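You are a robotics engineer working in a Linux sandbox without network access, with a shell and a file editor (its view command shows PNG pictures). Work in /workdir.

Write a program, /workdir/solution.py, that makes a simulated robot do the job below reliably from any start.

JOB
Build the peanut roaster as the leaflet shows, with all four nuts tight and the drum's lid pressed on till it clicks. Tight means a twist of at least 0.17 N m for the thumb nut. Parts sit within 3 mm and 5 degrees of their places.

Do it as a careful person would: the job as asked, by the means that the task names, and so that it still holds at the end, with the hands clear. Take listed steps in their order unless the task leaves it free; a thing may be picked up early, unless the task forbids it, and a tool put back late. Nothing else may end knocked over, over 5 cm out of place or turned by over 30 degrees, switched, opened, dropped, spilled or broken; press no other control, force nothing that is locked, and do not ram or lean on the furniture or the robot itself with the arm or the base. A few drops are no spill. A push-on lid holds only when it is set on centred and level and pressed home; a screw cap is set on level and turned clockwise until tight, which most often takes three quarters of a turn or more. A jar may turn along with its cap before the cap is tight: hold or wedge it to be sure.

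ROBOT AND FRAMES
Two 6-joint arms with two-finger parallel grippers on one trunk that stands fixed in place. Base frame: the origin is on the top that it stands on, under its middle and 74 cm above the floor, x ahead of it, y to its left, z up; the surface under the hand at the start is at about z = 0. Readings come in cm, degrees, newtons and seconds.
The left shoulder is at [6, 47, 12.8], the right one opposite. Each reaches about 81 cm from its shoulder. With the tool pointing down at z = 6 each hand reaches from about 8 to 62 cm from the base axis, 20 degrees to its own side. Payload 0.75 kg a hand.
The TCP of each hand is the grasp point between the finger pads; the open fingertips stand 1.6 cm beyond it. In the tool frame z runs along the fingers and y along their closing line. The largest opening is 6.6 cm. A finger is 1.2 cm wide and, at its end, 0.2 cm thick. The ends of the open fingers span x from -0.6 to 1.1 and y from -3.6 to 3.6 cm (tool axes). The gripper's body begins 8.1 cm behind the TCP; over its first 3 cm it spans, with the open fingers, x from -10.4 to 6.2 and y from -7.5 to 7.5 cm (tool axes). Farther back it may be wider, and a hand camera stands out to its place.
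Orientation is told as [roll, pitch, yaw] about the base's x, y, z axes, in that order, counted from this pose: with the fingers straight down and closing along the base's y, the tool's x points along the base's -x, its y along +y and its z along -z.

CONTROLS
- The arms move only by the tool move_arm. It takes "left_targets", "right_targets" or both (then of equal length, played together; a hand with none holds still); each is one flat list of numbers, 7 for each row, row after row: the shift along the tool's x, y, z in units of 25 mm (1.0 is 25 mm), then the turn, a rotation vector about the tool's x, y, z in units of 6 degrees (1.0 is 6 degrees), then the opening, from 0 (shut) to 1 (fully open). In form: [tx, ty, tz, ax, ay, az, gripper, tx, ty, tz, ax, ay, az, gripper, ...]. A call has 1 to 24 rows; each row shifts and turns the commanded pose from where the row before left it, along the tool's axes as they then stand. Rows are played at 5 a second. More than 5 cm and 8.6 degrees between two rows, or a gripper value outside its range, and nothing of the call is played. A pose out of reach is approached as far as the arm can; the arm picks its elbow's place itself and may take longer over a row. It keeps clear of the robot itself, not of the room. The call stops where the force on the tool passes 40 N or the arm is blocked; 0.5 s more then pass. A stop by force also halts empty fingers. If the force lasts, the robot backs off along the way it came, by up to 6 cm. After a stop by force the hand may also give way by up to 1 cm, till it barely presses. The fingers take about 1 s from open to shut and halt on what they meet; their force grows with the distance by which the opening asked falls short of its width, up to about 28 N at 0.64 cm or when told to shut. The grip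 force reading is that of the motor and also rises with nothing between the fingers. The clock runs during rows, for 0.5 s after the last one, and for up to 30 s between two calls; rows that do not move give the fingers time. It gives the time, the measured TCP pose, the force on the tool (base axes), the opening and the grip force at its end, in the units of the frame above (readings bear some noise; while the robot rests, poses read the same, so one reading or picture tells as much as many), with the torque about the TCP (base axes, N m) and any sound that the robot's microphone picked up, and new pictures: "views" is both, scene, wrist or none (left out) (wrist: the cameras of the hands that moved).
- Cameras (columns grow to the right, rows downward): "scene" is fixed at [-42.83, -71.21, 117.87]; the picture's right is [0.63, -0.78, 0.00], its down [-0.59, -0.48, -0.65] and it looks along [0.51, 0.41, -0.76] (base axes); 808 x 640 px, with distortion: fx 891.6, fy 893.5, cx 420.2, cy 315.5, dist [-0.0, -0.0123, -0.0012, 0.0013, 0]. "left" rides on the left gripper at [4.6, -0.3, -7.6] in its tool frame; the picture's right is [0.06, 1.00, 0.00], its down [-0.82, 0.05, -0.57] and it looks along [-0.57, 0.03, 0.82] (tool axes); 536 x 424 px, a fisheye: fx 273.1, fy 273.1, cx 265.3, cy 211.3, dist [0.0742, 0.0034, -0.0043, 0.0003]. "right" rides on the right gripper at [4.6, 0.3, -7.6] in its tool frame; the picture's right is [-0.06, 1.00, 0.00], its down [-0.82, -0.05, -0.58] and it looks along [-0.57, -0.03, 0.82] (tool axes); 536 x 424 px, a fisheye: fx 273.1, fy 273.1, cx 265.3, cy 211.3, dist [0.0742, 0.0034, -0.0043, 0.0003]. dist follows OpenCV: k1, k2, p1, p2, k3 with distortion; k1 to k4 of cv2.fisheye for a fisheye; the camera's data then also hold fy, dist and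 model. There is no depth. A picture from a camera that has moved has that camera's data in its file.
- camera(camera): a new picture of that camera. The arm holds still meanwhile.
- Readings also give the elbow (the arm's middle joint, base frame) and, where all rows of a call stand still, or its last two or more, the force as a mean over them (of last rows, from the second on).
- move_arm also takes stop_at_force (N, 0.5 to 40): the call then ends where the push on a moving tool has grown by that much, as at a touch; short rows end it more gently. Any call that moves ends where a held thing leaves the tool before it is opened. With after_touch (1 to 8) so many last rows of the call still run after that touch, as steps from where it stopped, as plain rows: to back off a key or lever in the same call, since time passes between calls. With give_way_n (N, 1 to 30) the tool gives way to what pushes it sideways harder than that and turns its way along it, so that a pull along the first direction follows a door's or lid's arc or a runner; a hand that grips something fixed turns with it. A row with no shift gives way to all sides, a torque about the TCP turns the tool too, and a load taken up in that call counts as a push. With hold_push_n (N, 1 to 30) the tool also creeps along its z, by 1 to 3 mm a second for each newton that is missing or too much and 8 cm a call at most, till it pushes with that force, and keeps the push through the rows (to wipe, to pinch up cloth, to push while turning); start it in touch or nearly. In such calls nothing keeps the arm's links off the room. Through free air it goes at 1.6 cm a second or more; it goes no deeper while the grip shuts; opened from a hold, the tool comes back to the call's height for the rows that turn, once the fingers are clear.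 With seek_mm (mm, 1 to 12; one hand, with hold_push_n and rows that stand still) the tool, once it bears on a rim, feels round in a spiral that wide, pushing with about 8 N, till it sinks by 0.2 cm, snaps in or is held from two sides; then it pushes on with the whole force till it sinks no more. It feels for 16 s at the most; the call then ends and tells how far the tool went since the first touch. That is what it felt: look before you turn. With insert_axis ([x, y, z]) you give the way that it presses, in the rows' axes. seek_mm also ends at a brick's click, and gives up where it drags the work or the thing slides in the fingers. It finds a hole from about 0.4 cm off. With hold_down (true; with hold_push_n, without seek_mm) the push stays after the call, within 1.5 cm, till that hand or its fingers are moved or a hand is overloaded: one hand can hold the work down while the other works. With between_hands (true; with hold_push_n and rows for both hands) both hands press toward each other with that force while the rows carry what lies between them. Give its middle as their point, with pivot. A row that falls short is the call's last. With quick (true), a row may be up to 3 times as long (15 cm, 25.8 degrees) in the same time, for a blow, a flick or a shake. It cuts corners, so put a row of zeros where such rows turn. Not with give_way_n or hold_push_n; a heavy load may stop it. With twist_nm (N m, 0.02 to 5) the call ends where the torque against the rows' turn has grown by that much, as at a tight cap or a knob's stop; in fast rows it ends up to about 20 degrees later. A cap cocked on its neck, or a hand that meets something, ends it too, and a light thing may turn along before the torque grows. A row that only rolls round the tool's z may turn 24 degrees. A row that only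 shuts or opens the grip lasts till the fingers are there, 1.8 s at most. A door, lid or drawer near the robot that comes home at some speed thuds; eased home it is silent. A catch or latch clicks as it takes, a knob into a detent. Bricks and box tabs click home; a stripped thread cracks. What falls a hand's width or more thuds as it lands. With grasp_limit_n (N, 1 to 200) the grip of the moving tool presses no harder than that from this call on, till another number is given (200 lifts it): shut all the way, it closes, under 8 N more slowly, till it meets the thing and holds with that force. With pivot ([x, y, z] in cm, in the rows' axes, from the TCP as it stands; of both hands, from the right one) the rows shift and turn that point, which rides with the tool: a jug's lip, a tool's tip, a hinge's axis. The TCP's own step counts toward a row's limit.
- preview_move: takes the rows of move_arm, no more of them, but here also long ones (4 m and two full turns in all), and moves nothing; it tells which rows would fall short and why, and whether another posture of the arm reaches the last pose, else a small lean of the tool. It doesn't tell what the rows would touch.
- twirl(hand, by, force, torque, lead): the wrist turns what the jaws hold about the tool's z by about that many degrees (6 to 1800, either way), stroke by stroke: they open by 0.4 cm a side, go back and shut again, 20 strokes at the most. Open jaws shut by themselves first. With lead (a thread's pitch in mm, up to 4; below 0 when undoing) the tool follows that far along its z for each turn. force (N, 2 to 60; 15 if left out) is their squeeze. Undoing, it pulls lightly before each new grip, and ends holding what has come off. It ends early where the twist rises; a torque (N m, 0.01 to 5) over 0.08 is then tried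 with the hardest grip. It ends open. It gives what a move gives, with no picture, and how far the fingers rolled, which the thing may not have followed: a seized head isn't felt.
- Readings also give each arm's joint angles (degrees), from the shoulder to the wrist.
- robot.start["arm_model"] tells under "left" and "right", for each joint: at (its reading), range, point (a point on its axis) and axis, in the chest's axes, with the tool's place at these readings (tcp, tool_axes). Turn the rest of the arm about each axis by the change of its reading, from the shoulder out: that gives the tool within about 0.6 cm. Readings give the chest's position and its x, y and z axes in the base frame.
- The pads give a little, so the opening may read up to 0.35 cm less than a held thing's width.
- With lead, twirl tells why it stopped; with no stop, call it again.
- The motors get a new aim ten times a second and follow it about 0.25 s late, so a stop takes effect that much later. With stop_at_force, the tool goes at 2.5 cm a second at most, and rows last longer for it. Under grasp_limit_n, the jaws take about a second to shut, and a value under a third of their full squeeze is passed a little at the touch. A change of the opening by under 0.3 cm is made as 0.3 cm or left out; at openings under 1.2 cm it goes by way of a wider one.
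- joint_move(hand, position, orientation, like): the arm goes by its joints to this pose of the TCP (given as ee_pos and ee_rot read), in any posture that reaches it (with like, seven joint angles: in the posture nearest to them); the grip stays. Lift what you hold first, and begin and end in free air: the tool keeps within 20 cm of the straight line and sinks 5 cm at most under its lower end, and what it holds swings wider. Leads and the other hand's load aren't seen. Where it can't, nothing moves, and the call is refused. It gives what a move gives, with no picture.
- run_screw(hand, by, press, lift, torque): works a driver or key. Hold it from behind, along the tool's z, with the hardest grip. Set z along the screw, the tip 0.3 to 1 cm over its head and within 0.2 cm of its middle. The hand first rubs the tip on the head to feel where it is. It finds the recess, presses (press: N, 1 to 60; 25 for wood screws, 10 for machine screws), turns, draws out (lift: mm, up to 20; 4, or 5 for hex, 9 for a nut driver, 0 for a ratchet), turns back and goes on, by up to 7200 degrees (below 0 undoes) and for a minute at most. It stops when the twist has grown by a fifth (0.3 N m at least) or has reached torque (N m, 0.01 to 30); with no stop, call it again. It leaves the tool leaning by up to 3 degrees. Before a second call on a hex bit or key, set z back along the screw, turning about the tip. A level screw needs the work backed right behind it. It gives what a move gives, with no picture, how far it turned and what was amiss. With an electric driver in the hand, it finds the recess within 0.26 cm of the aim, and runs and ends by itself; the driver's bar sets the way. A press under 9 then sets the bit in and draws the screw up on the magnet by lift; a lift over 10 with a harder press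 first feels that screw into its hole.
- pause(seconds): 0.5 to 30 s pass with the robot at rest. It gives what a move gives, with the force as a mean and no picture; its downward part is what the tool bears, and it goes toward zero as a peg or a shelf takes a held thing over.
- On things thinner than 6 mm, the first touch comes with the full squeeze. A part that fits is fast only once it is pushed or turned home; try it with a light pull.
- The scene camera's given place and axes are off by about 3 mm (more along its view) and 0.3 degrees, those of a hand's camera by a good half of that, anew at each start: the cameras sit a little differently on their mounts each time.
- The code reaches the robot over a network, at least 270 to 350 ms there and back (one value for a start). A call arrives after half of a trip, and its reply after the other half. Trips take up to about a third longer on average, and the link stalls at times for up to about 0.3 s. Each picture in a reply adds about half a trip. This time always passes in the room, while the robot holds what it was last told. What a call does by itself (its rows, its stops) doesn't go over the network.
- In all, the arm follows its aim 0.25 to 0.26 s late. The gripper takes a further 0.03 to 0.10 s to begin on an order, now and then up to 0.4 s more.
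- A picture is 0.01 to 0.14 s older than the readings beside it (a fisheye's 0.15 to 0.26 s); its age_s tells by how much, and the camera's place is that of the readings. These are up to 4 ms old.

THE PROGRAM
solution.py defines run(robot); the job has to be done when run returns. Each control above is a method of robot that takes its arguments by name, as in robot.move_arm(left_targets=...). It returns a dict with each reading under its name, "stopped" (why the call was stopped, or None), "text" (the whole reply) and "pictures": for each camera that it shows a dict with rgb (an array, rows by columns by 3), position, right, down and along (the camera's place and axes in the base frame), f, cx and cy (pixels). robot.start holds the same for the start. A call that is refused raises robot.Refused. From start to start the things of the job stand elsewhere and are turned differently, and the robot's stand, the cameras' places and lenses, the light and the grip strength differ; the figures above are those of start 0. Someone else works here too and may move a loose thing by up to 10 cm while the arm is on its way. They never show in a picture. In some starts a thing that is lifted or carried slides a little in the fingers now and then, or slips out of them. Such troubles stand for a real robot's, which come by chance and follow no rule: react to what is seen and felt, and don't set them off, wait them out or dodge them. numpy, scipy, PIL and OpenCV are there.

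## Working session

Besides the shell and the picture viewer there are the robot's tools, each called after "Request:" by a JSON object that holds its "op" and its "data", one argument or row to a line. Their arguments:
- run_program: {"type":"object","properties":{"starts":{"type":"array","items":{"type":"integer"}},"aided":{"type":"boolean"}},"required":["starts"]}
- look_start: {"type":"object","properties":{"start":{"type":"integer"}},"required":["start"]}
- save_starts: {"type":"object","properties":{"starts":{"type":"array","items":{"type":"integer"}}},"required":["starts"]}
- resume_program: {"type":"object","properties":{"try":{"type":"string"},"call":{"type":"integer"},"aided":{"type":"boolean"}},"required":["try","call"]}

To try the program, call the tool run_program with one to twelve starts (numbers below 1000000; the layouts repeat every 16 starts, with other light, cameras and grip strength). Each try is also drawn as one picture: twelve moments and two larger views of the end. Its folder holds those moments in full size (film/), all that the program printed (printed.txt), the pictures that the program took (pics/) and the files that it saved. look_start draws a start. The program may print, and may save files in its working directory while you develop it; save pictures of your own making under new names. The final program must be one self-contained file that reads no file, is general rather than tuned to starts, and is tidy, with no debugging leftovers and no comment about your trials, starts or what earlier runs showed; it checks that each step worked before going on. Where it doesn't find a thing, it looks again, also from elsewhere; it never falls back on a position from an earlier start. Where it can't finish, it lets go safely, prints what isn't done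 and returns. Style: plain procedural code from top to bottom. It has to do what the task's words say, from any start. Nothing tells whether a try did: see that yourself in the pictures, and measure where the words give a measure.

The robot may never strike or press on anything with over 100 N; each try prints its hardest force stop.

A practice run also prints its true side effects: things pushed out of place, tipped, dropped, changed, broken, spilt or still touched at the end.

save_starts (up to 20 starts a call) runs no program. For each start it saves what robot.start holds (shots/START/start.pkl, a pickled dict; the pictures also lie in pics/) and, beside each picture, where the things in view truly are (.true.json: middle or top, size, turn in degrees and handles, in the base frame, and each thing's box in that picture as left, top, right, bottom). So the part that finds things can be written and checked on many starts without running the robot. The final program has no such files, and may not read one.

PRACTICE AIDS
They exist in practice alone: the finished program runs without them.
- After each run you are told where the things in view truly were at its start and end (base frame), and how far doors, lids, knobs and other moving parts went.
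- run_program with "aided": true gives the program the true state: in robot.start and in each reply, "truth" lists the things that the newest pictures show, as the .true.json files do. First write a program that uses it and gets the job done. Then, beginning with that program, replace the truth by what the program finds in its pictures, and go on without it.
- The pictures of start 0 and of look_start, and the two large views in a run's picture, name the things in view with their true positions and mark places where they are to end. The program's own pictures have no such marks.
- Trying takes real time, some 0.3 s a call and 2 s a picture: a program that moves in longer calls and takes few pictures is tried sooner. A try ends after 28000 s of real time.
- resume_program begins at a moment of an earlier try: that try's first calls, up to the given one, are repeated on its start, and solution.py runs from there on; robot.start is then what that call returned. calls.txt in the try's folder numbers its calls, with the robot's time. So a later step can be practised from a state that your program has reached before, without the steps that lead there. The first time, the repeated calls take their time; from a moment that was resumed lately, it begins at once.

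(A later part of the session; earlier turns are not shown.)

```bash
cd /workdir && cat src/a_geom.py src/b_models.py src/c_kin.py
```

```text
import cv2
import numpy as np
from scipy.optimize import least_squares
from scipy.spatial import ConvexHull
from scipy.spatial.transform import Rotation

# ---------------------------------------------------------------- poses
# Lengths are in cm, angles in degrees, poses are 4 x 4 matrices.

UP = np.array([0.0, 0.0, 1.0])
inv = np.linalg.inv
norm = np.linalg.norm


def pose(place=(0, 0, 0), turn=None):
    result = np.eye(4)
    result[:3, 3] = place
    if turn is not None:
        result[:3, :3] = turn
    return result


def shift(x=0.0, y=0.0, z=0.0):
    return pose((x, y, z))


def spin(x=0.0, y=0.0, z=0.0):
    """The turn by a rotation vector."""
    return pose(turn=cv2.Rodrigues(np.radians([x, y, z]))[0])


def step_pose(step):
    """The pose for six numbers: a shift and a rotation vector."""
    return pose(step[:3], cv2.Rodrigues(np.radians(step[3:6]))[0])


def pose_step(frame):
    return np.r_[frame[:3, 3], Rotation.from_matrix(frame[:3, :3]).as_rotvec(degrees=True)]


def apply(frame, points):
    return np.asarray(points, float) @ frame[:3, :3].T + frame[:3, 3]


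def unit(vectors):
    return vectors / np.maximum(norm(vectors, axis=-1, keepdims=True), 1e-9)


def heading(vector):
    return np.degrees(np.arctan2(vector[1], vector[0]))


def angle_between(a, b):
    return np.degrees(np.arccos(np.clip(unit(a) @ unit(b), -1, 1)))


def wrap(angle, period=360.0):
    return (angle + period / 2) % period - period / 2


# ---------------------------------------------------------------- shapes
# A shape is a union of convex solids, with sample points along its edges.


def box(x0, x1, y0, y1, z0, z1):
    return np.array([[x, y, z] for x in (x0, x1) for y in (y0, y1) for z in (z0, z1)], float)


def circle(radius, at, axis=2, centre=(0, 0), sides=32):
    angles = np.arange(sides) * 2 * np.pi / sides
    flat = np.c_[centre[0] + radius * np.cos(angles), centre[1] + radius * np.sin(angles)]
    return np.insert(flat, axis, at, axis=1)


def lathe(profile, axis=2, centre=(0, 0), sides=32):
    """A round solid from (radius, place along the axis) pairs."""
    return np.vstack([circle(radius, at, axis, centre, sides) for radius, at in profile])


def extrude(outline, lo, hi, axis):
    flat = np.array(outline, float)
    return np.vstack([np.insert(flat, axis, at, axis=1) for at in (lo, hi)])


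def rounded_slab(x, y, height, radius):
    """A slab of half sizes x and y whose level edges are rounded."""
    layers = []
    for angle in np.radians(np.arange(0, 91, 15)):
        inset, rise = radius * (1 - np.cos(angle)), radius * (1 - np.sin(angle))
        layers.append(box(inset - x, x - inset, inset - y, y - inset, rise, height - rise))
    return np.vstack(layers)


def mirrored(solids, axes):
    for axis in axes:
        solids = solids + [solid * np.where(np.arange(3) == axis, -1, 1) for solid in solids]
    return solids


def depth_outside(shape, points):
    """How far each point lies outside the shape (below 0: inside)."""
    beyond = points @ shape["planes"][:, :3].T + shape["planes"][:, 3]
    return np.maximum.reduceat(beyond, shape["firsts"], axis=1).min(axis=1)


def extent_of(corners):
    lo, hi = corners.min(axis=0), corners.max(axis=0)
    return {"corners": corners, "middle": (lo + hi) / 2, "radius": norm(corners - (lo + hi) / 2, axis=1).max(),
            "bounds": box(*np.c_[lo, hi].ravel())}


def make_shape(solids, marks=(), spacing=0.25):
    """marks are closed outlines drawn on a face, such as the rims of holes: (points, normal)."""
    planes, firsts, edges, offset = [], [], [], 0
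    for points in solids:
        hull = ConvexHull(points)
        firsts.append(sum(map(len, planes)))
        planes.append(np.unique(np.round(hull.equations, 5) + 0.0, axis=0))
        for face, others in enumerate(hull.neighbors):
            for other in others[others > face]:
                one, two = hull.equations[face, :3], hull.equations[other, :3]
                if one @ two < 0.9995:
                    a, b = np.intersect1d(hull.simplices[face], hull.simplices[other])
                    edges.append((a + offset, b + offset, one, two, one @ two > 0.955))
        offset += len(points)
    for points, normal in marks:
        count = len(points)
        edges += [(offset + i, offset + (i + 1) % count, normal, normal, False) for i in range(count)]
        offset += count
    corners = np.vstack(list(solids) + [points for points, _ in marks])
    rows = []
    for a, b, one, two, smooth in edges:
        length = norm(corners[b] - corners[a])
        count = max(1, int(round(length / spacing)))
        rows += [(a, b, (i + 0.5) / count, *one, *two, smooth, length / count) for i in range(count)]
    rows = np.array(rows, float)
    a, b = corners[rows[:, 0].astype(int)], corners[rows[:, 1].astype(int)]
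    points, one, two = a + rows[:, 2:3] * (b - a), rows[:, 3:6], rows[:, 6:9]
    shape = dict(extent_of(np.vstack(solids)), planes=np.vstack(planes), firsts=np.array(firsts),
                 splits=np.cumsum([len(solid) for solid in solids])[:-1])
    out, flush = np.zeros(len(points), bool), np.zeros(len(points), bool)
    for face, other in ((one, two), (two, one)):
        onward = unit(other - face * np.sum(face * other, axis=1, keepdims=True))
        bare = depth_outside(shape, points - 0.02 * onward + 0.005 * face) > 0
        under, over = (depth_outside(shape, points + 0.02 * onward + rise * face) < 0 for rise in (-0.002, 0.005))
        out |= bare
        flush |= bare & under & ~over & (norm(face - other, axis=1) > 0.31)
    keep = out & ~flush
    shape.update(points=points[keep], along=unit(b - a)[keep], one=one[keep], two=two[keep],
                 smooth=rows[keep, 9] > 0, length=rows[keep, 10])
    skin = np.vstack([shape["corners"], shape["points"]])
    shape["skin"] = skin[np.unique(np.round(skin / 0.4), axis=0, return_index=True)[1]]
    return shape


def joined(members):
    """One shape made of (shape, pose) pairs."""
    whole = extent_of(np.vstack([apply(frame, shape["corners"]) for shape, frame in members]))
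    for key in ("points", "skin"):
        whole[key] = np.vstack([apply(frame, shape[key]) for shape, frame in members])
    for key in ("along", "one", "two"):
        whole[key] = np.vstack([shape[key] @ frame[:3, :3].T for shape, frame in members])
    for key in ("smooth", "length"):
        whole[key] = np.concatenate([shape[key] for shape, _ in members])
    starts = np.cumsum([0] + [len(shape["planes"]) for shape, _ in members])
    whole["firsts"] = np.concatenate([shape["firsts"] + start for (shape, _), start in zip(members, starts)])
    whole["planes"] = np.vstack([shape["planes"] @ inv(frame) for shape, frame in members])
    return whole


def with_edges(shape, keep):
    """The shape with only some of its edge samples."""
    return dict(shape, **{key: shape[key][keep] for key in ("points", "along", "one", "two", "smooth", "length")})


def hidden_by(shape, points, eye, margin):
    """Which points the shape, grown by margin, hides from the eye (all in the shape's frame)."""
    planes = shape["planes"].astype(np.float32)
    start = points.astype(np.float32) @ planes[:, :3].T + (planes[:, 3] - np.float32(margin))
    end = (planes[:, :3] @ eye + planes[:, 3] - margin).astype(np.float32)
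    cross = start / np.where(np.abs(start - end) < 1e-6, np.float32(1e-6), start - end)
    enter = np.where(start > 0, np.where(end > 0, np.float32(2), cross), np.float32(0))
    leave = np.where((end > 0) & (start <= 0), cross, np.float32(1))
    firsts = shape["firsts"]
    return (np.maximum.reduceat(enter, firsts, axis=1) < np.minimum.reduceat(leave, firsts, axis=1)).any(axis=1)


def body(shape, frame):
    """A shape at a pose, with the box round it."""
    corners = apply(frame, shape["bounds"])
    return shape, frame, corners.min(axis=0), corners.max(axis=0)


def clearance(bodies, others, enough):
    """About the least distance between two sets of bodies, up to enough; below 0 where they overlap."""
    least, lows, highs = enough, np.array([two[2] for two in others]), np.array([two[3] for two in others])
    for one in bodies:
        for number in np.nonzero(np.all((one[2] < highs + enough) & (lows < one[3] + enough), axis=1))[0]:
            for probe, solid in ((one, others[number]), (others[number], one)):
                points = apply(inv(solid[1]) @ probe[1], probe[0]["skin"])
                points = points[np.all((points > solid[0]["bounds"][0] - least) & (points < solid[0]["bounds"][-1] + least), axis=1)]
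                if len(points):
                    least = min(least, depth_outside(solid[0], points).min())
            if least < 0:
                return least
    return least


def project(lens, points):
    """Pixels of points given in the camera's frame."""
    x, y, z = points[..., 0], points[..., 1], points[..., 2]
    k = lens["dist"]
    if lens["model"] == "fisheye":
        radius = np.maximum(np.hypot(x, y), 1e-9)
        theta = np.arctan2(radius, z)
        t2 = np.minimum(theta * theta, 2.0)
        scale = theta * (1 + t2 * (k[0] + t2 * (k[1] + t2 * (k[2] + t2 * k[3])))) / radius
        u, v = x * scale, y * scale
    else:
        z = np.maximum(z, 1e-3)
        x, y = x / z, y / z
        r2 = np.minimum(x * x + y * y, 1.0)
        scale = 1 + r2 * (k[0] + r2 * (k[1] + r2 * k[4]))
        u = x * scale + 2 * k[2] * x * y + k[3] * (r2 + 2 * x * x)
        v = y * scale + k[2] * (r2 + 2 * y * y) + 2 * k[3] * x * y
    return np.stack([lens["f"] * u + lens["cx"], lens["fy"] * v + lens["cy"]], axis=-1)


def rays_of(lens, pixels):
    """Unit rays, in the camera's frame, through pixels."""
    matrix = np.array([[lens["f"], 0, lens["cx"]], [0, lens["fy"], lens["cy"]], [0, 0, 1]])
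    undistort = cv2.fisheye.undistortPoints if lens["model"] == "fisheye" else cv2.undistortPoints
    flat = undistort(np.array(pixels, float).reshape(-1, 1, 2), matrix, np.array(lens["dist"], float)).reshape(-1, 2)
    return unit(np.c_[flat, np.ones(len(flat))])


# ---------------------------------------------------------------- the parts
# Each part's frame has its origin under the middle, x along its length and z up.
# The drum's origin is on its axis, with the crank toward +x and the neck up.

POST_X, POST_Y = 8.8, 5.8
RACK_SLOTS = (("long", 6, 12.1), ("long", 6, 8.3), ("short", 7, 4.5), ("short", 7, 0.7))


def base_shape():
    x, y = POST_X, POST_Y
    post = [box(x - 0.88, x + 0.88, y + 0.2, y + 0.88, 1, 6.2), box(x + 0.2, x + 0.88, y - 0.88, y + 0.88, 1, 6.2),
            box(x - 0.88, x - 0.2, y - 0.88, y - 0.2, 1, 6.2), box(x - 0.4, x + 0.88, y - 0.4, y + 0.88, 1, 6.2),
            lathe([(0.3, 6.2), (0.3, 8.0), (0.2, 8.2)], centre=(x, y), sides=24)]
    ribs = mirrored([box(-4.47, 4.47, 4.52, 4.82, 1, 1.3)], [1]) + mirrored([box(7.37, 7.67, -2.47, 2.47, 1, 1.3)], [0])
    return make_shape([rounded_slab(10.5, 7.5, 1.0, 0.35)] + mirrored(post, [0, 1]) + ribs)


def pan_shape():
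    cuts = [-7.25] + [x + side * 0.48 for x in (-4.8, -1.6, 1.6, 4.8) for side in (-1, 1)] + [7.25]
    wall = [box(-7.25, 7.25, 4.11, 4.4, 0.38, 1.38)]
    wall += [box(a, b, 4.11, 4.4, 1.38, 2) for a, b in zip(cuts[::2], cuts[1::2])]
    end = box(6.96, 7.25, -4.11, 4.11, 0.38, 2)
    return make_shape([box(-7.25, 7.25, -4.4, 4.4, 0, 0.38)] + mirrored(wall, [1]) + mirrored([end], [0]))


def bar_shape():
    return make_shape([box(-5, 5, -0.4, 0.4, 0.42, 2), box(-3.9, 3.9, -0.4, 0.4, 0, 0.42)], spacing=0.2)


def panel_shape(half, holes):
    rims = [(circle(0.28, side * 0.15, 1, (2.0 * i - holes + 1, 2.37), 12), np.array([0.0, side, 0.0]))
            for side in (-1, 1) for i in range(holes)]
    return make_shape([box(-half, half, -0.15, 0.15, 0, 5.1)], rims, 0.2)


def bridge_shape():
    prong = extrude([(1.16, 3.77), (2.07, 3.77), (2.07, 6), (1.16, 6)], -0.68, 0.68, 1)
    rims = [(circle(0.355, z, 2, (x, 0), 16), UP * way) for x in (-POST_Y, POST_Y) for z, way in ((0, -1), (0.75, 1))]
    solids = [box(-6.8, 6.8, -1, 1, 0, 0.75), box(-2.07, 2.07, -0.68, 0.68, 0.75, 3.77)] + mirrored([prong], [0])
    return make_shape(solids, rims, 0.2)


def bearing_shape():
    def prong(width, lo, hi):
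        return extrude([(0.555, 0), (width, 0), (width, 2.8), (0.905, 2.8), (0.555, 1.97)], lo, hi, 1)

    prongs = mirrored([prong(1.1, -0.78, 0.78)] + mirrored([prong(1.6, 0.78, 1.1)], [1]), [0])
    return make_shape([box(-0.555, 0.555, -1.1, 1.1, 0, 0.78)] + prongs, spacing=0.12)


def nut_shape():
    rims = [(circle(0.35, 1.5, sides=20), UP), (circle(0.35, 0, sides=20), -UP)]
    return make_shape([lathe([(1.2, 0.45), (1.2, 1.5)], sides=48), lathe([(0.7, 0), (0.7, 0.45)])], rims, 0.12)


def lid_shape():
    knob = lathe([(0.7, 1.07), (0.7, 2.4), (0.55, 2.6)], sides=24)
    return make_shape([lathe([(2.31, 0), (2.31, 1.07)], sides=64), knob], spacing=0.15)


def drum_shape():
    ends = mirrored([lathe([(4.3, 6.13), (4.3, 6.47)], 0, sides=48), lathe([(0.91, 6.47), (0.91, 7.38)], 0, sides=24)], [0])
    handle = lathe([(0.83, 11.6), (0.83, 16.2), (0.58, 16.63), (0.23, 16.8)], 0, (0, -5.41), 24)
    solids = [lathe([(4.21, -6.13), (4.21, 6.13)], 0, sides=48), lathe([(0.4, -10.6), (0.4, 11.05)], 0, sides=24),
              lathe([(2.03, 3), (2.03, 5.9)], sides=48), box(11.05, 11.6, -0.77, 0.77, -6.3, 0.67), handle]
    return make_shape(solids + ends, [(circle(1.81, 5.9, sides=48), UP)])


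def cradle_board_shape():
    pegs = [lathe([(0.28, 1), (0.28, 1.9)], centre=(-11.1, 12.15 - 5.62 * i), sides=8) for i in range(4)]
    forks = [box(x0, x1, y - 0.5, y + 0.5, 1, top) for y in (-5.5, 11.45)
             for x0, x1, top in ((9.0, 9.9, 8.6), (9.9, 11.1, 7.4), (11.1, 12.0, 8.6))]
    return make_shape([box(-15, 15, -15, 15, 0, 1)] + pegs + forks, spacing=0.4)


def rack_board_shape():
    jaws = [(x, 11.2 - 3.8 * i, 0.45, 1.6) for x in (-12.1, -6.5) for i in range(4)]
    jaws += [(x + end * {"long": 6.1, "short": 3.3}[kind], y, 0.2, 2.2) for kind, x, y in RACK_SLOTS for end in (-1, 1)]
    blocks = [box(x - 0.5, x + 0.5, y + side * gap, y + side * (gap + 0.5), 1, top) for x, y, gap, top in jaws for side in (-1, 1)]
    return make_shape([box(-15, 15, -13.45, 13.45, 0, 1)] + blocks, spacing=0.4)


SHAPES = {"base": base_shape(), "pan": pan_shape(), "bar": bar_shape(), "long": panel_shape(8.35, 7),
          "short": panel_shape(5.35, 4), "bridge": bridge_shape(), "bearing": bearing_shape(),
          "nut": nut_shape(), "lid": lid_shape(), "drum": drum_shape(),
          "cradle": cradle_board_shape(), "rack": rack_board_shape(),
          "leaflet": make_shape([extrude([(0, 0.1), (14.2, 26.2), (14.4, 26.1), (0.2, 0)], -21, 21, 1)], spacing=1)}


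# ---------------------------------------------------------------- the gripper and the room

FINGER = [np.array([[x, y, 1.5 - back] for back in (0, 5.6) for x in (0.89 + 0.186 * back, -0.11 - 0.369 * back)
                    for y in (0.104 * back - 0.02, 0.14 + 0.464 * back)]),
          extrude([(-2.2, -4.1), (1.9, -4.1), (2.6, -6), (-2.45, -5.9), (-2.3, -8.1), (2.3, -8.1)], 0.4, 2.9, 1),
          lathe([(0.85, 0.4), (0.85, 2.6)], 1, (2.25, -5.5), 8)]
FINGERS = {side: make_shape([solid * [1, side, 1] for solid in FINGER]) for side in (-1, 1)}
OPEN_BLADES = make_shape(mirrored([FINGER[0] + [0, 3.3, 0]], [1]), spacing=0.12)
OPEN_TIPS = with_edges(OPEN_BLADES, OPEN_BLADES["points"][:, 2] > -3)
PALM = make_shape([box(-2.6, 2.6, -7.5, 7.5, -11.2, -8.1), box(-10.4, -2.6, -2.4, 2.4, -13.5, -8.1),
                   box(2.6, 6.2, -1.6, 1.6, -10.5, -6.8), box(-3.2, 3.2, -3.5, 3.5, -23, -11.2)], spacing=1)
UPPER_LINK = make_shape([box(-8, -3.5, -3.2, 3.2, 10, 32), box(-3.5, 2.5, -4.5, 4.5, 27, 33)], spacing=2)
FORE_LINK = make_shape([box(-2.5, 2.5, -4, 4, 0, 30)], spacing=2)
ARM_FOOT = make_shape([lathe([(10.8, 0), (10.8, 1.2)], sides=12), lathe([(7.6, 1.2), (7.6, 8)], sides=12),
                       lathe([(6, 8), (6, 16)], sides=12)], spacing=1)
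TABLE = make_shape([box(-30, 90, -90, 90, -20, 0)], spacing=200)
WALL = make_shape([box(-30, 90, 0, 20, 0, 90)], spacing=200)
BACK_WALL = make_shape([box(73, 90, -90, 90, 0, 90)], spacing=200)
POLE = make_shape([lathe([(6, 0), (6, 70)], sides=8)], spacing=2)


# ---------------------------------------------------------------- the arms
# Joint angles are: waist, shoulder, elbow, forearm roll, wrist pitch, wrist roll, with the signs of the right arm.

HANDS = ("left", "right")
SHOULDERS = {"left": np.array([6.0, 47.0, 12.8]), "right": np.array([6.0, -47.0, 12.8])}
UPPER_ARM, FOREARM, HAND, ELBOW_SET = 30.585, 30.0, 19.97, 11.23
JOINT_LOW = np.array([-170.0, -70.0, 26.0, -170.0, 12.0, -170.0])
JOINT_HIGH = np.array([170.0, 67.0, 160.0, 170.0, 122.0, 170.0])
DOWN = np.diag([-1.0, 1.0, -1.0])


def joint_frames(hand, q):
    """The frame after each joint, and last that of the tool."""
    frames = [pose(SHOULDERS[hand]) @ spin(z=q[0])]
    for link in (spin(y=q[1] + ELBOW_SET), shift(z=UPPER_ARM) @ spin(y=q[2] - ELBOW_SET), spin(z=q[3]),
                 shift(z=FOREARM) @ spin(y=q[4]), spin(z=q[5]), shift(z=HAND)):
        frames.append(frames[-1] @ link)
    return frames


def tool_at(hand, q):
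    return joint_frames(hand, q)[-1]


def joints_for(hand, tools):
    """The joint angles for one tool pose or many; the elbow reads straight where a pose is out of reach."""
    wrist = tools[..., :3, 3] - HAND * tools[..., :3, 2] - SHOULDERS[hand]
    x, y, z = wrist[..., 0], wrist[..., 1], wrist[..., 2]
    waist = np.arctan2(y, x)
    bend = np.arccos(np.clip((x * x + y * y + z * z - UPPER_ARM ** 2 - FOREARM ** 2) / (2 * UPPER_ARM * FOREARM), -1, 1))
    lean = np.arctan2(np.hypot(x, y), z) - np.arctan2(FOREARM * np.sin(bend), UPPER_ARM + FOREARM * np.cos(bend))
    forearm = Rotation.from_euler("ZY", np.stack([waist, lean + bend], axis=-1)).as_matrix()
    rest = np.swapaxes(forearm, -1, -2) @ tools[..., :3, :3]
    angles = [waist, lean, bend, np.arctan2(rest[..., 1, 2], rest[..., 0, 2]),
              np.arccos(np.clip(rest[..., 2, 2], -1, 1)), np.arctan2(rest[..., 2, 1], -rest[..., 2, 0])]
    return np.degrees(np.stack(angles, axis=-1)) + [0, -ELBOW_SET, ELBOW_SET, 0, 0, 0]


def within_reach(q):
    return np.all((q > JOINT_LOW) & (q < JOINT_HIGH), axis=-1)


def read_tool(reply, hand):
    return pose(reply[hand + "_ee_pos"], Rotation.from_euler("xyz", reply[hand + "_ee_rot"], degrees=True).as_matrix() @ DOWN)


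def camera_pose(picture):
    u, _, vt = np.linalg.svd(np.c_[picture["right"], picture["down"], picture["along"]])
    return pose(picture["position"], u @ vt)


def arm_errors(hand, numbers):
    """An arm's errors from 18 numbers: those of its six readings, of its footing and of its gripper's seat."""
    return {"numbers": numbers, "readings": numbers[:6], "gripper": step_pose(numbers[12:]),
            "footing": shift(*SHOULDERS[hand]) @ step_pose(numbers[6:12]) @ shift(*-SHOULDERS[hand])}


def true_tool(errors, hand, q):
    """Where the tool truly is at the joint readings q."""
    return errors["footing"] @ tool_at(hand, q + errors["readings"]) @ errors["gripper"]


def readings_for(errors, hand, tools):
    """The joint readings at which the tool truly has these poses."""
    return joints_for(hand, inv(errors["footing"]) @ tools @ inv(errors["gripper"])) - errors["readings"]


def finger_frames(tool, opening):
    return [(FINGERS[side], tool @ shift(y=side * opening / 2)) for side in (-1, 1)]


def hand_bodies(tool, opening):
    return [body(*finger) for finger in finger_frames(tool, opening)] + [body(PALM, tool)]


def link_bodies(hand, q):
    frames = joint_frames(hand, q)
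    return [body(UPPER_LINK, frames[1]), body(FORE_LINK, frames[3])]
```

```bash
cd /workdir && cat src/d_see.py src/e_move.py src/f_survey.py
```

```text
# ---------------------------------------------------------------- fitting shapes to pictures
# A view holds a picture, its lens, the camera's pose and the shapes of the robot in front of it.

BORDER = 100


def make_view(picture):
    tone = np.sqrt(picture["rgb"].astype(np.float32) / 255 + 0.02)
    return {"lens": picture, "tone": cv2.GaussianBlur(tone, (0, 0), 0.6)}


def pixels_of(view, points):
    return project(view["lens"], apply(inv(view["camera"]), points))


def in_picture(view, pixels, border=4):
    height, width = view["tone"].shape[:2]
    return np.all((pixels > border) & (pixels < [width - 1 - border, height - 1 - border]), axis=-1)


def unhidden(view, points, blockers, margin=0.04):
    """Which points neither the robot nor the blockers, pairs of shape and pose, hide."""
    free = np.ones(len(points), bool)
    for (shape, frame), grow in [(item, 0.08) for item in view["robot"]] + [(item, margin) for item in blockers]:
        local, eye = apply(inv(frame), points), apply(inv(frame), view["camera"][:3, 3])
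        rays = local - eye
        nearest = eye + rays * np.clip(rays @ (shape["middle"] - eye) / np.sum(rays * rays, axis=1), 0, 1)[:, None]
        near = np.nonzero(free & (norm(nearest - shape["middle"], axis=1) < shape["radius"] + grow))[0]
        if len(near):
            free[near] = ~hidden_by(shape, local[near], eye, grow)
    return free


def visible_edges(view, shape, frame, blockers=(), most=3000):
    """The numbers of the shape's edge samples that show in the view, thinned to about so many at most."""
    eye = apply(inv(frame), view["camera"][:3, 3])
    sight = eye - shape["points"]
    one, two = np.sum(shape["one"] * sight, axis=1) > 0, np.sum(shape["two"] * sight, axis=1) > 0
    seen = np.nonzero(np.where(shape["smooth"], one != two, one | two))[0]
    seen = seen[in_picture(view, pixels_of(view, apply(frame, shape["points"][seen])))]
    seen = seen[::max(1, len(seen) // most)]
    seen = seen[unhidden(view, apply(frame, shape["points"][seen]), blockers)]
    return seen[~hidden_by(shape, shape["points"][seen], eye, -0.012)]


def edge_lines(view, shape, frame, seen):
    """Pixels, normals and lengths in the picture of edge samples."""
    pixels = pixels_of(view, apply(frame, shape["points"][seen]))
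    run = (pixels_of(view, apply(frame, shape["points"][seen] + 0.01 * shape["along"][seen])) - pixels) / 0.01
    return pixels, unit(run)[:, ::-1] * [-1, 1], norm(run, axis=1) * shape["length"][seen]


def match_edges(view, pixels, normals, spread):
    """How far along each normal the likeliest edge of the picture lies, and how sure that is."""
    steps = np.arange(-np.ceil(2.5 * spread) - 1, np.ceil(2.5 * spread) + 1.1, 0.5)
    profile = 0
    for aside in (-1, 0, 1):
        where = (pixels + aside * normals[:, ::-1] * [-1, 1])[:, None] + steps[None, :, None] * normals[:, None]
        profile = profile + cv2.remap(view["tone"], where.astype(np.float32), None, cv2.INTER_CUBIC, borderMode=cv2.BORDER_REPLICATE) / 3
    slope = norm(profile[:, 2:] - profile[:, :-2], axis=2)
    before, here, after = slope[:, :-2], slope[:, 1:-1], slope[:, 2:]
    peak = (here > before) & (here >= after) & (here > 0.01)
    offsets = steps[2:-2] + 0.25 * peak * (before - after) / np.minimum(before - 2 * here + after, -1e-9)
    merit = peak * here ** 1.5 / (here ** 1.5 + 0.05 ** 1.5) * np.exp(-0.5 * (offsets / spread) ** 2)
    best = np.arange(len(pixels)), merit.argmax(axis=1)
    return offsets[best], merit[best]


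def fit_shape(views, shape, frame, doubt, blockers=(), spreads=(4, 3, 2, 1.5, 1, 1), prior=None, axes=np.eye(3)):
    """Move the shape till its edges lie on those of the views.

    doubt says how far it may be from the prior pose, in cm and degrees along and about the axes.
    Gives the pose, how well its edges were found, the length of edge in view and the information on the pose.
    """
    prior = frame if prior is None else prior
    axes = np.kron(np.eye(2), axes.T @ prior[:3, :3])
    firmness = axes.T @ np.diag(1 / np.array(doubt, float) ** 2) @ axes
    nudges = [step_pose(row) for row in np.diag([0.001] * 3 + [0.01] * 3)]
    for turn, spread in enumerate(spreads):
        slopes, misses, merits, lengths = [np.zeros((0, 6))], [[]], [[]], [[]]
        if turn % 2 == 0:
            shown = [visible_edges(view, shape, frame, blockers) for view in views]
        for view, seen in zip(views, shown):
            if len(seen):
                pixels, normals, length = edge_lines(view, shape, frame, seen)
                offsets, merit = match_edges(view, pixels, normals, spread)
                moved = pixels_of(view, np.array([apply(frame @ nudge, shape["points"][seen]) for nudge in nudges]))
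                slopes.append(np.sum((moved - pixels) * normals, axis=2).T / ([0.001] * 3 + [0.01] * 3))
                misses.append(offsets), merits.append(merit), lengths.append(np.minimum(length, 6))
        slopes, misses, merits, lengths = (np.concatenate(rows) for rows in (slopes, misses, merits, lengths))
        step, off = np.zeros(6), pose_step(inv(prior) @ frame)
        for _ in range(5):
            weights = merits * lengths / (1 + (2 * (misses - slopes @ step) / spread) ** 2) / (4 * spread)
            information = (slopes.T * weights) @ slopes
            step = np.linalg.solve(information + firmness, (slopes.T * weights) @ misses - firmness @ off)
        frame = frame @ step_pose(step)
    return {"pose": frame, "score": merits @ lengths / (lengths.sum() + 20), "length": lengths.sum(), "information": information}


def silhouette(view, shape, frame):
    """The shape's outline filled in, as a mask of the view."""
    mask = np.zeros(view["tone"].shape[:2], np.uint8)
    pixels = np.round(pixels_of(view, apply(frame, shape["corners"])) * 8).clip(-3e4, 3e4).astype(np.int32)
    for solid in np.split(pixels, shape["splits"]):
        cv2.fillConvexPoly(mask, cv2.convexHull(solid), 1, shift=3)
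    return mask


def grown(mask, pixels):
    return cv2.dilate(mask, np.ones((2 * pixels + 1, 2 * pixels + 1), np.uint8))


def edge_maps(view):
    """For eight directions, how much of an edge across that direction each pixel shows, with a blank border."""
    if "maps" not in view:
        tone = cv2.GaussianBlur(view["tone"], (0, 0), 0.8)
        dx, dy = cv2.Sobel(tone, -1, 1, 0) / 4, cv2.Sobel(tone, -1, 0, 1) / 4
        slopes = [norm(np.float32(np.cos(angle)) * dx + np.float32(np.sin(angle)) * dy, axis=2) for angle in np.arange(8) * np.pi / 8]
        clear = [np.maximum(slopes[k] - 1.5 * slopes[k - 4], 0) for k in range(8)]
        maps = np.array([cv2.GaussianBlur(255 * edge / (edge + 0.04), (0, 0), 1.2) for edge in clear], np.uint8)
        view["maps"] = np.pad(maps, ((0, 0), (BORDER, BORDER), (BORDER, BORDER)))
    return view["maps"]


def slide_merits(view, shape, frame, reach, colour=None, blockers=()):
    """How well the shape fits when slid across the picture by up to reach pixels, and how much of it shows.

    colour is a map of the picture, from -1 where it has not the shape's colour to 1 where it has.
    """
    seen = visible_edges(view, shape, frame, blockers, most=200)
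    if len(seen) < 5:
        return np.zeros((2 * reach + 1, 2 * reach + 1), np.float32), 1e-6
    pixels, normals, lengths = edge_lines(view, shape, frame, seen)
    ways = np.round(np.arctan2(normals[:, 1], normals[:, 0]) / np.pi * 8).astype(int) % 8
    x, y = np.round(pixels).astype(int).T + BORDER - reach
    windows = np.lib.stride_tricks.sliding_window_view(edge_maps(view), (2 * reach + 1, 2 * reach + 1), axis=(1, 2))
    merits = np.einsum("i,ijk", (lengths / lengths.sum() / 255).astype(np.float32), windows[ways, y, x])
    if colour is not None:
        inside = silhouette(view, shape, frame)
        left, top, width, height = np.add(cv2.boundingRect(inside), [BORDER - 4, BORDER - 4, 8, 8])
        inside = np.pad(inside, BORDER)[top:top + height, left:left + width]
        ring = grown(inside, 4) - grown(inside, 1)
        stencil = (inside / max(inside.sum(), 1) - 0.5 * ring / max(ring.sum(), 1)).astype(np.float32)
        around = cv2.getRectSubPix(colour, (width + 2 * reach, height + 2 * reach), (left + width / 2 - 0.5 - BORDER, top + height / 2 - 0.5 - BORDER))
        merits += 0.1 * cv2.matchTemplate(around, stencil, cv2.TM_CCORR)
    return merits, lengths.mean() * len(seen)


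def slide_shape(view, shape, frame, reach, colour=None):
    """Slide the shape across one picture to where it fits best; gives the merit and the pose."""
    merits, _ = slide_merits(view, shape, frame, reach, colour)
    down, right = np.unravel_index(merits.argmax(), merits.shape)
    start, end = rays_of(view["lens"], pixels_of(view, apply(frame, shape["middle"])) + [[0, 0], [right - reach, down - reach]])
    swing = view["camera"] @ spin(*np.degrees(np.cross(start, end))) @ inv(view["camera"])
    return merits.max(), swing @ frame


def slide_jointly(views, maps, shape, frame, reach, rises, blockers=()):
    """Shift the shape by up to reach cm along the table, and by one of the rises, to where it fits all views best."""
    steps = np.arange(-reach, reach + 0.01, max(0.12, reach / 40))
    shifts = np.stack(np.meshgrid(steps, steps, rises, indexing="ij"), axis=-1).reshape(len(steps), -1, 3)
    total, weights = 0, 0
    for view, colour in zip(views, maps):
        centre, *nudged = pixels_of(view, apply(frame, shape["middle"]) + np.vstack([np.zeros(3), np.eye(3) * 0.1]))
        slides = shifts @ ((nudged - centre) * 10)
        span = int(min(np.abs(slides).max() + 1, BORDER))
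        merits, length = slide_merits(view, shape, frame, span, colour, blockers)
        total = total + length ** 0.5 * cv2.remap(merits, (slides + span).astype(np.float32), None, cv2.INTER_LINEAR)
        weights += length ** 0.5
    return total.max() / weights, shift(*shifts[np.unravel_index(total.argmax(), total.shape)]) @ frame


# ---------------------------------------------------------------- moving and looking

OPEN = 6.6
ROW_UNITS = np.array([2.5, 2.5, 2.5, 6.0, 6.0, 6.0])
JOINT_AXES = (2, 1, 1, 2, 1, 2)
LINK_WEIGHTS = ((1, 0.8, 20.0), (3, 0.7, 18.0), (5, 0.9, 9.0))
JOINT_GIVE = np.array([0.0, 0.014, 0.011, 0.07, 0.07, 0.0])
JOINT_DRAG = np.array([0.07, 0.3, 0.3, 0.15, 0.2, 0.2])
SIGNS = {"left": np.array([-1, 1, 1, -1, 1, -1]), "right": np.ones(6)}

ROBOT = {}
ARMS = {}
WORLD = {"things": [], "edge": 57.0}


class Trouble(Exception):
    """A step did not work."""


def connect(robot):
    ROBOT.update(link=robot, reply=robot.start)
    for hand in HANDS:
        tool, lens = read_tool(robot.start, hand), robot.start["pictures"][hand]
        mount = inv(tool) @ camera_pose(lens)
        ARMS[hand] = {"aim": joints_for(hand, tool), "opening": OPEN, "errors": arm_errors(hand, np.zeros(18)),
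                      "held": None, "told mount": mount, "mount": mount, "way": np.zeros(6), "lag": np.zeros(6), "astray": False,
                      "optics": make_view(lens)}


def call(name, **arguments):
    ROBOT["reply"] = getattr(ROBOT["link"], name)(**arguments)
    return ROBOT["reply"]


def read_joints(hand):
    return joints_for(hand, read_tool(ROBOT["reply"], hand))


def tool_now(hand):
    return true_tool(ARMS[hand]["errors"], hand, read_joints(hand))


def width_now(hand):
    return ROBOT["reply"][hand + "_grip_width"]


def joints_to(hand, tools):
    return readings_for(ARMS[hand]["errors"], hand, tools)


def aim_view(view):
    """Give the view the camera's pose and the parts of the robot in sight, as they follow from its joint readings."""
    view.update(robot=[], covered={})
    for hand, (q, width) in view["postures"].items():
        tool = true_tool(ARMS[hand]["errors"], hand, q)
        view["robot"] += finger_frames(tool, width)
        if hand == view["hand"]:
            view.update(tool=tool, camera=tool @ ARMS[hand]["mount"])
        elif view["hand"] is None or norm(tool[:3, 3] - tool_at(view["hand"], view["postures"][view["hand"]][0])[:3, 3]) < 40:
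            view["robot"] += [(PALM, tool)] + [link[:2] for link in link_bodies(hand, q) if view["hand"] is None]
    return view


def view_from(hand, picture):
    postures = {each: (read_joints(each), width_now(each)) for each in HANDS}
    if hand:
        postures[hand] = joints_for(hand, camera_pose(picture) @ inv(ARMS[hand]["told mount"])), width_now(hand)
    camera = None if hand else WORLD.get("scene", camera_pose(picture))
    return aim_view(dict(make_view(picture), hand=hand, postures=postures, camera=camera))


def look(hand):
    """A new view from the hand's camera, or with None from the scene camera."""
    return view_from(hand, ROBOT["link"].camera(camera=hand or "scene")["pictures"][hand or "scene"])


def droop(hand, q, way):
    """How far the joints come to rest from their aim, under their load and after turning this way."""
    frames = joint_frames(hand, q)
    load = np.zeros(6)
    for link, weight, reach in LINK_WEIGHTS:
        centre = frames[link][:3, 3] + reach * frames[link][:3, 2]
        for joint in range(link + 1):
            arm, axis = centre - frames[joint][:3, 3], frames[joint][:3, JOINT_AXES[joint]]
            load[joint] += weight * (arm[0] * axis[1] - arm[1] * axis[0])
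    sag = JOINT_GIVE * load
    return sag - (JOINT_DRAG + 0.4 * np.abs(sag)) * way


def short_rows(hand, start, corners, stride=4.6, turn=8.3):
    """Joint poses through the corners that lie no more than a row apart."""
    rows = []
    for corner in corners:
        count = 1
        while True:
            steps = [start + (corner - start) * i / count for i in range(count + 1)]
            tools = [tool_at(hand, q) for q in steps]
            moves = np.array([pose_step(inv(a) @ b) for a, b in zip(tools, tools[1:])])
            excess = max(norm(moves[:, :3], axis=1).max() / stride, norm(moves[:, 3:], axis=1).max() / turn)
            if excess <= 1:
                break
            count = max(count + 1, int(count * excess))
        rows += steps[1:]
        start = corner
    return rows


def drive(paths, stride=4.6, **options):
    """Send each hand in paths through its joint aims; tells whether they all ran without a stop."""
    paths = {hand: short_rows(hand, ARMS[hand]["aim"], corners, stride, min(8.3, 4 * stride)) for hand, corners in paths.items()}
    count = max(map(len, paths.values()))
    for first in range(0, count, 24):
        targets = {}
        for hand, path in paths.items():
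            arm, rows = ARMS[hand], []
            for q in (path + path[-1:] * count)[first:min(first + 24, count)]:
                rows += [*(pose_step(inv(tool_at(hand, arm["aim"])) @ tool_at(hand, q)) / ROW_UNITS), arm["opening"] / OPEN]
                arm["aim"] = q
            targets[hand + "_targets"] = [float(number) for number in rows]
        reply = call("move_arm", views="none", **targets, **options)
        if reply["stopped"] or "out of reach" in reply["text"]:
            for hand in paths:
                lose_aim(hand)
            return False
    return True


def lose_aim(hand):
    """Note that the robot has changed the arm's aim by itself."""
    ARMS[hand].update(aim=read_joints(hand), astray=True, lag=np.zeros(6))


def regain_aim(hand):
    """Set the arm's aim anew, to where it stands in free air."""
    arm, q = ARMS[hand], read_joints(hand)
    aim = q - droop(hand, q, np.zeros(6))
    tool = tool_at(hand, aim)
    call("joint_move", hand=hand, position=tool[:3, 3].tolist(), like=ROBOT["reply"][hand + "_joint angles"],
         orientation=Rotation.from_matrix(tool[:3, :3] @ DOWN).as_euler("xyz", degrees=True).tolist())
    arm.update(aim=aim, astray=False)


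def move(hand, corners, stride=4.6, learnt=True, **options):
    """Take the arm through these joint readings, allowing for its droop and, if learnt, for how it lagged at its last rest."""
    arm, last, aims = ARMS[hand], read_joints(hand), []
    for q in corners:
        arm["way"] = np.where(np.abs(q - last) > 0.1, np.sign(q - last), arm["way"])
        aims.append(q - droop(hand, q, arm["way"]) - learnt * arm["lag"])
        last = q
    return drive({hand: aims}, stride, **options)


def learn_lag(hand, share=1.0):
    """Note how far the arm, at rest in free air, stands from where its droop would have it."""
    arm, q = ARMS[hand], read_joints(hand)
    arm["lag"] = arm["lag"] + share * (q - arm["aim"] - droop(hand, q, arm["way"]) - arm["lag"])


def line(hand, start, end, step=1.5):
    """Joint readings that take the tool straight from one pose to another."""
    change = pose_step(inv(start) @ end)
    count = int(max(norm(change[:3]) / step, norm(change[3:]) / 8)) + 1
    corners = joints_to(hand, np.array([start @ step_pose(change * (i + 1) / count) for i in range(count)]))
    if not np.all((corners > JOINT_LOW - 8) & (corners < JOINT_HIGH + 3)):
        raise Trouble("out of the %s arm's reach" % hand)
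    return list(corners)


def set_fingers(hand, opening):
    ARMS[hand]["opening"] = float(np.clip(opening, 0, OPEN))
    return drive({hand: [ARMS[hand]["aim"]]})


# ---------------------------------------------------------------- finding the base and calibrating the arms

ARM_DOUBT = np.array([1, 0.7, 0.7, 3, 2, 3, 0.35, 0.35, 0.15, 0.3, 0.4, 0.3, 0.04, 0.04, 0.06, 0.2, 0.2, 0.2])
SCENE_DOUBT = np.array([0.3, 0.3, 0.6, 0.3, 0.3, 0.3])
SIGHTING_NOISE = np.array([0.03, 0.03, 0.04, 0.15, 0.15, 0.1])


def best_fit(views, shape, frames, doubt, blockers=(), **options):
    return max((fit_shape(views, shape, frame, doubt, blockers, **options) for frame in frames), key=lambda fit: fit["score"])


def calibrate_mount(hand, views):
    """Find where the hand's camera sits from how it sees the open fingers."""
    told = ARMS[hand]["told mount"]
    views = [dict(view, camera=told, robot=[]) for view in views]
    slid = sorted((slide_shape(view, OPEN_TIPS, np.eye(4), 14) for view in views[:4]), key=lambda found: -found[0])[0][1]
    tip = np.array([0.4, 0, 1.0])
    starts = [shift(*(apply(slid, tip) - tip + depth * unit(tip - told[:3, 3]))) for depth in (-0.3, 0, 0.3)]
    fit = best_fit(views[::2], OPEN_TIPS, starts, [0.25] * 3 + [0.25] * 3, prior=np.eye(4))
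    ARMS[hand]["mount"] = inv(fit["pose"]) @ told


def search_base(scene):
    """The base's likeliest pose on the table in front of the robot."""
    dark, eye = evidence(scene, "dark", []), scene["camera"][:3, 3]
    found = [slide_shape(scene, SHAPES["base"], shift(33, 0) @ spin(z=yaw), 90, 3 * dark) for yaw in range(-180, 0, 4)]
    starts = []
    for _, frame in sorted(found, key=lambda item: -item[0])[:6]:
        place = eye + (frame[:3, 3] - eye) * eye[2] / (eye[2] - frame[2, 3])
        starts.append(slide_shape(scene, SHAPES["base"], pose(place) @ spin(z=heading(frame[:3, 0])), 8, dark)[1])
    return best_fit([scene], SHAPES["base"], starts, [2, 2, 0.3, 0.3, 0.3, 5])


def sight_base(view, frame, reach):
    """How the view shows the base, where it may be off by reach pixels."""
    shape, starts = SHAPES["base"], [frame]
    if reach:
        roll = view["camera"][:3, 2] * (1 if view["hand"] else 0)
        turned = [pose(frame[:3, 3]) @ spin(*(angle * roll)) @ pose(turn=frame[:3, :3]) for angle in (-6, -3, 0, 3, 6)]
        starts = [found[1] for found in sorted((slide_shape(view, shape, start, reach) for start in turned), key=lambda found: -found[0])[:2]]
    fit = best_fit([view], shape, starts, [2, 2, 2, 4, 4, 4])
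    spread = inv(fit["information"] + 1e-2 * np.eye(6)) + np.diag(SIGHTING_NOISE ** 2)
    return dict(fit, view=view, seen=inv(view["camera"]) @ fit["pose"], weight=np.linalg.cholesky(inv(spread)).T)


def solve_errors(sightings, base, told_scene):
    """The arms' errors, the scene camera's pose and the base's pose that explain the sightings best."""
    def unpack(x):
        errors = {hand: arm_errors(hand, x[18 * i:18 * i + 18] * ARM_DOUBT) for i, hand in enumerate(HANDS)}
        return errors, told_scene @ step_pose(x[36:42] * SCENE_DOUBT), base @ shift(*x[42:44]) @ spin(z=x[44])

    def misses(x):
        errors, scene, frame = unpack(x)
        rows = []
        for sighting in sightings:
            hand = sighting["view"]["hand"]
            camera = true_tool(errors[hand], hand, sighting["view"]["postures"][hand][0]) @ ARMS[hand]["mount"] if hand else scene
            miss = sighting["weight"] @ pose_step(inv(camera @ sighting["seen"]) @ frame)
            rows.append(miss / (1 + miss @ miss / 25) ** 0.35)
        return np.concatenate(rows + [x[:42]])

    solution = least_squares(misses, np.zeros(45), max_nfev=15, ftol=1e-3)
    return unpack(solution.x)


def calibrate(views, scene):
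    """Find the base, and from its pictures how far the arms and cameras are from where they are read."""
    for hand in HANDS:
        calibrate_mount(hand, [view for view in views if view["hand"] == hand])
    learn_table_colour([scene])
    found, told_scene = search_base(scene), scene["camera"]
    base = pose([*found["pose"][:2, 3], 0]) @ spin(z=wrap(heading(found["pose"][:3, 0]) + 90, 180) - 90)
    for reach in (40, 0):
        near = [aim_view(view) for view in views if norm(view["camera"][:2, 3] - base[:2, 3]) < 30] + [scene]
        sightings = [sight_base(view, base, reach) for view in near]
        sightings = [sighting for sighting in sightings if sighting["length"] > 300]
        errors, scene["camera"], base = solve_errors(sightings, base, told_scene)
        for hand in HANDS:
            ARMS[hand]["errors"] = errors[hand]
    WORLD["scene"] = scene["camera"]
    for view in views + [scene]:
        aim_view(view)
    for hand in HANDS:
        learn_table_colour([view for view in views if view["hand"] == hand])
    return base
```

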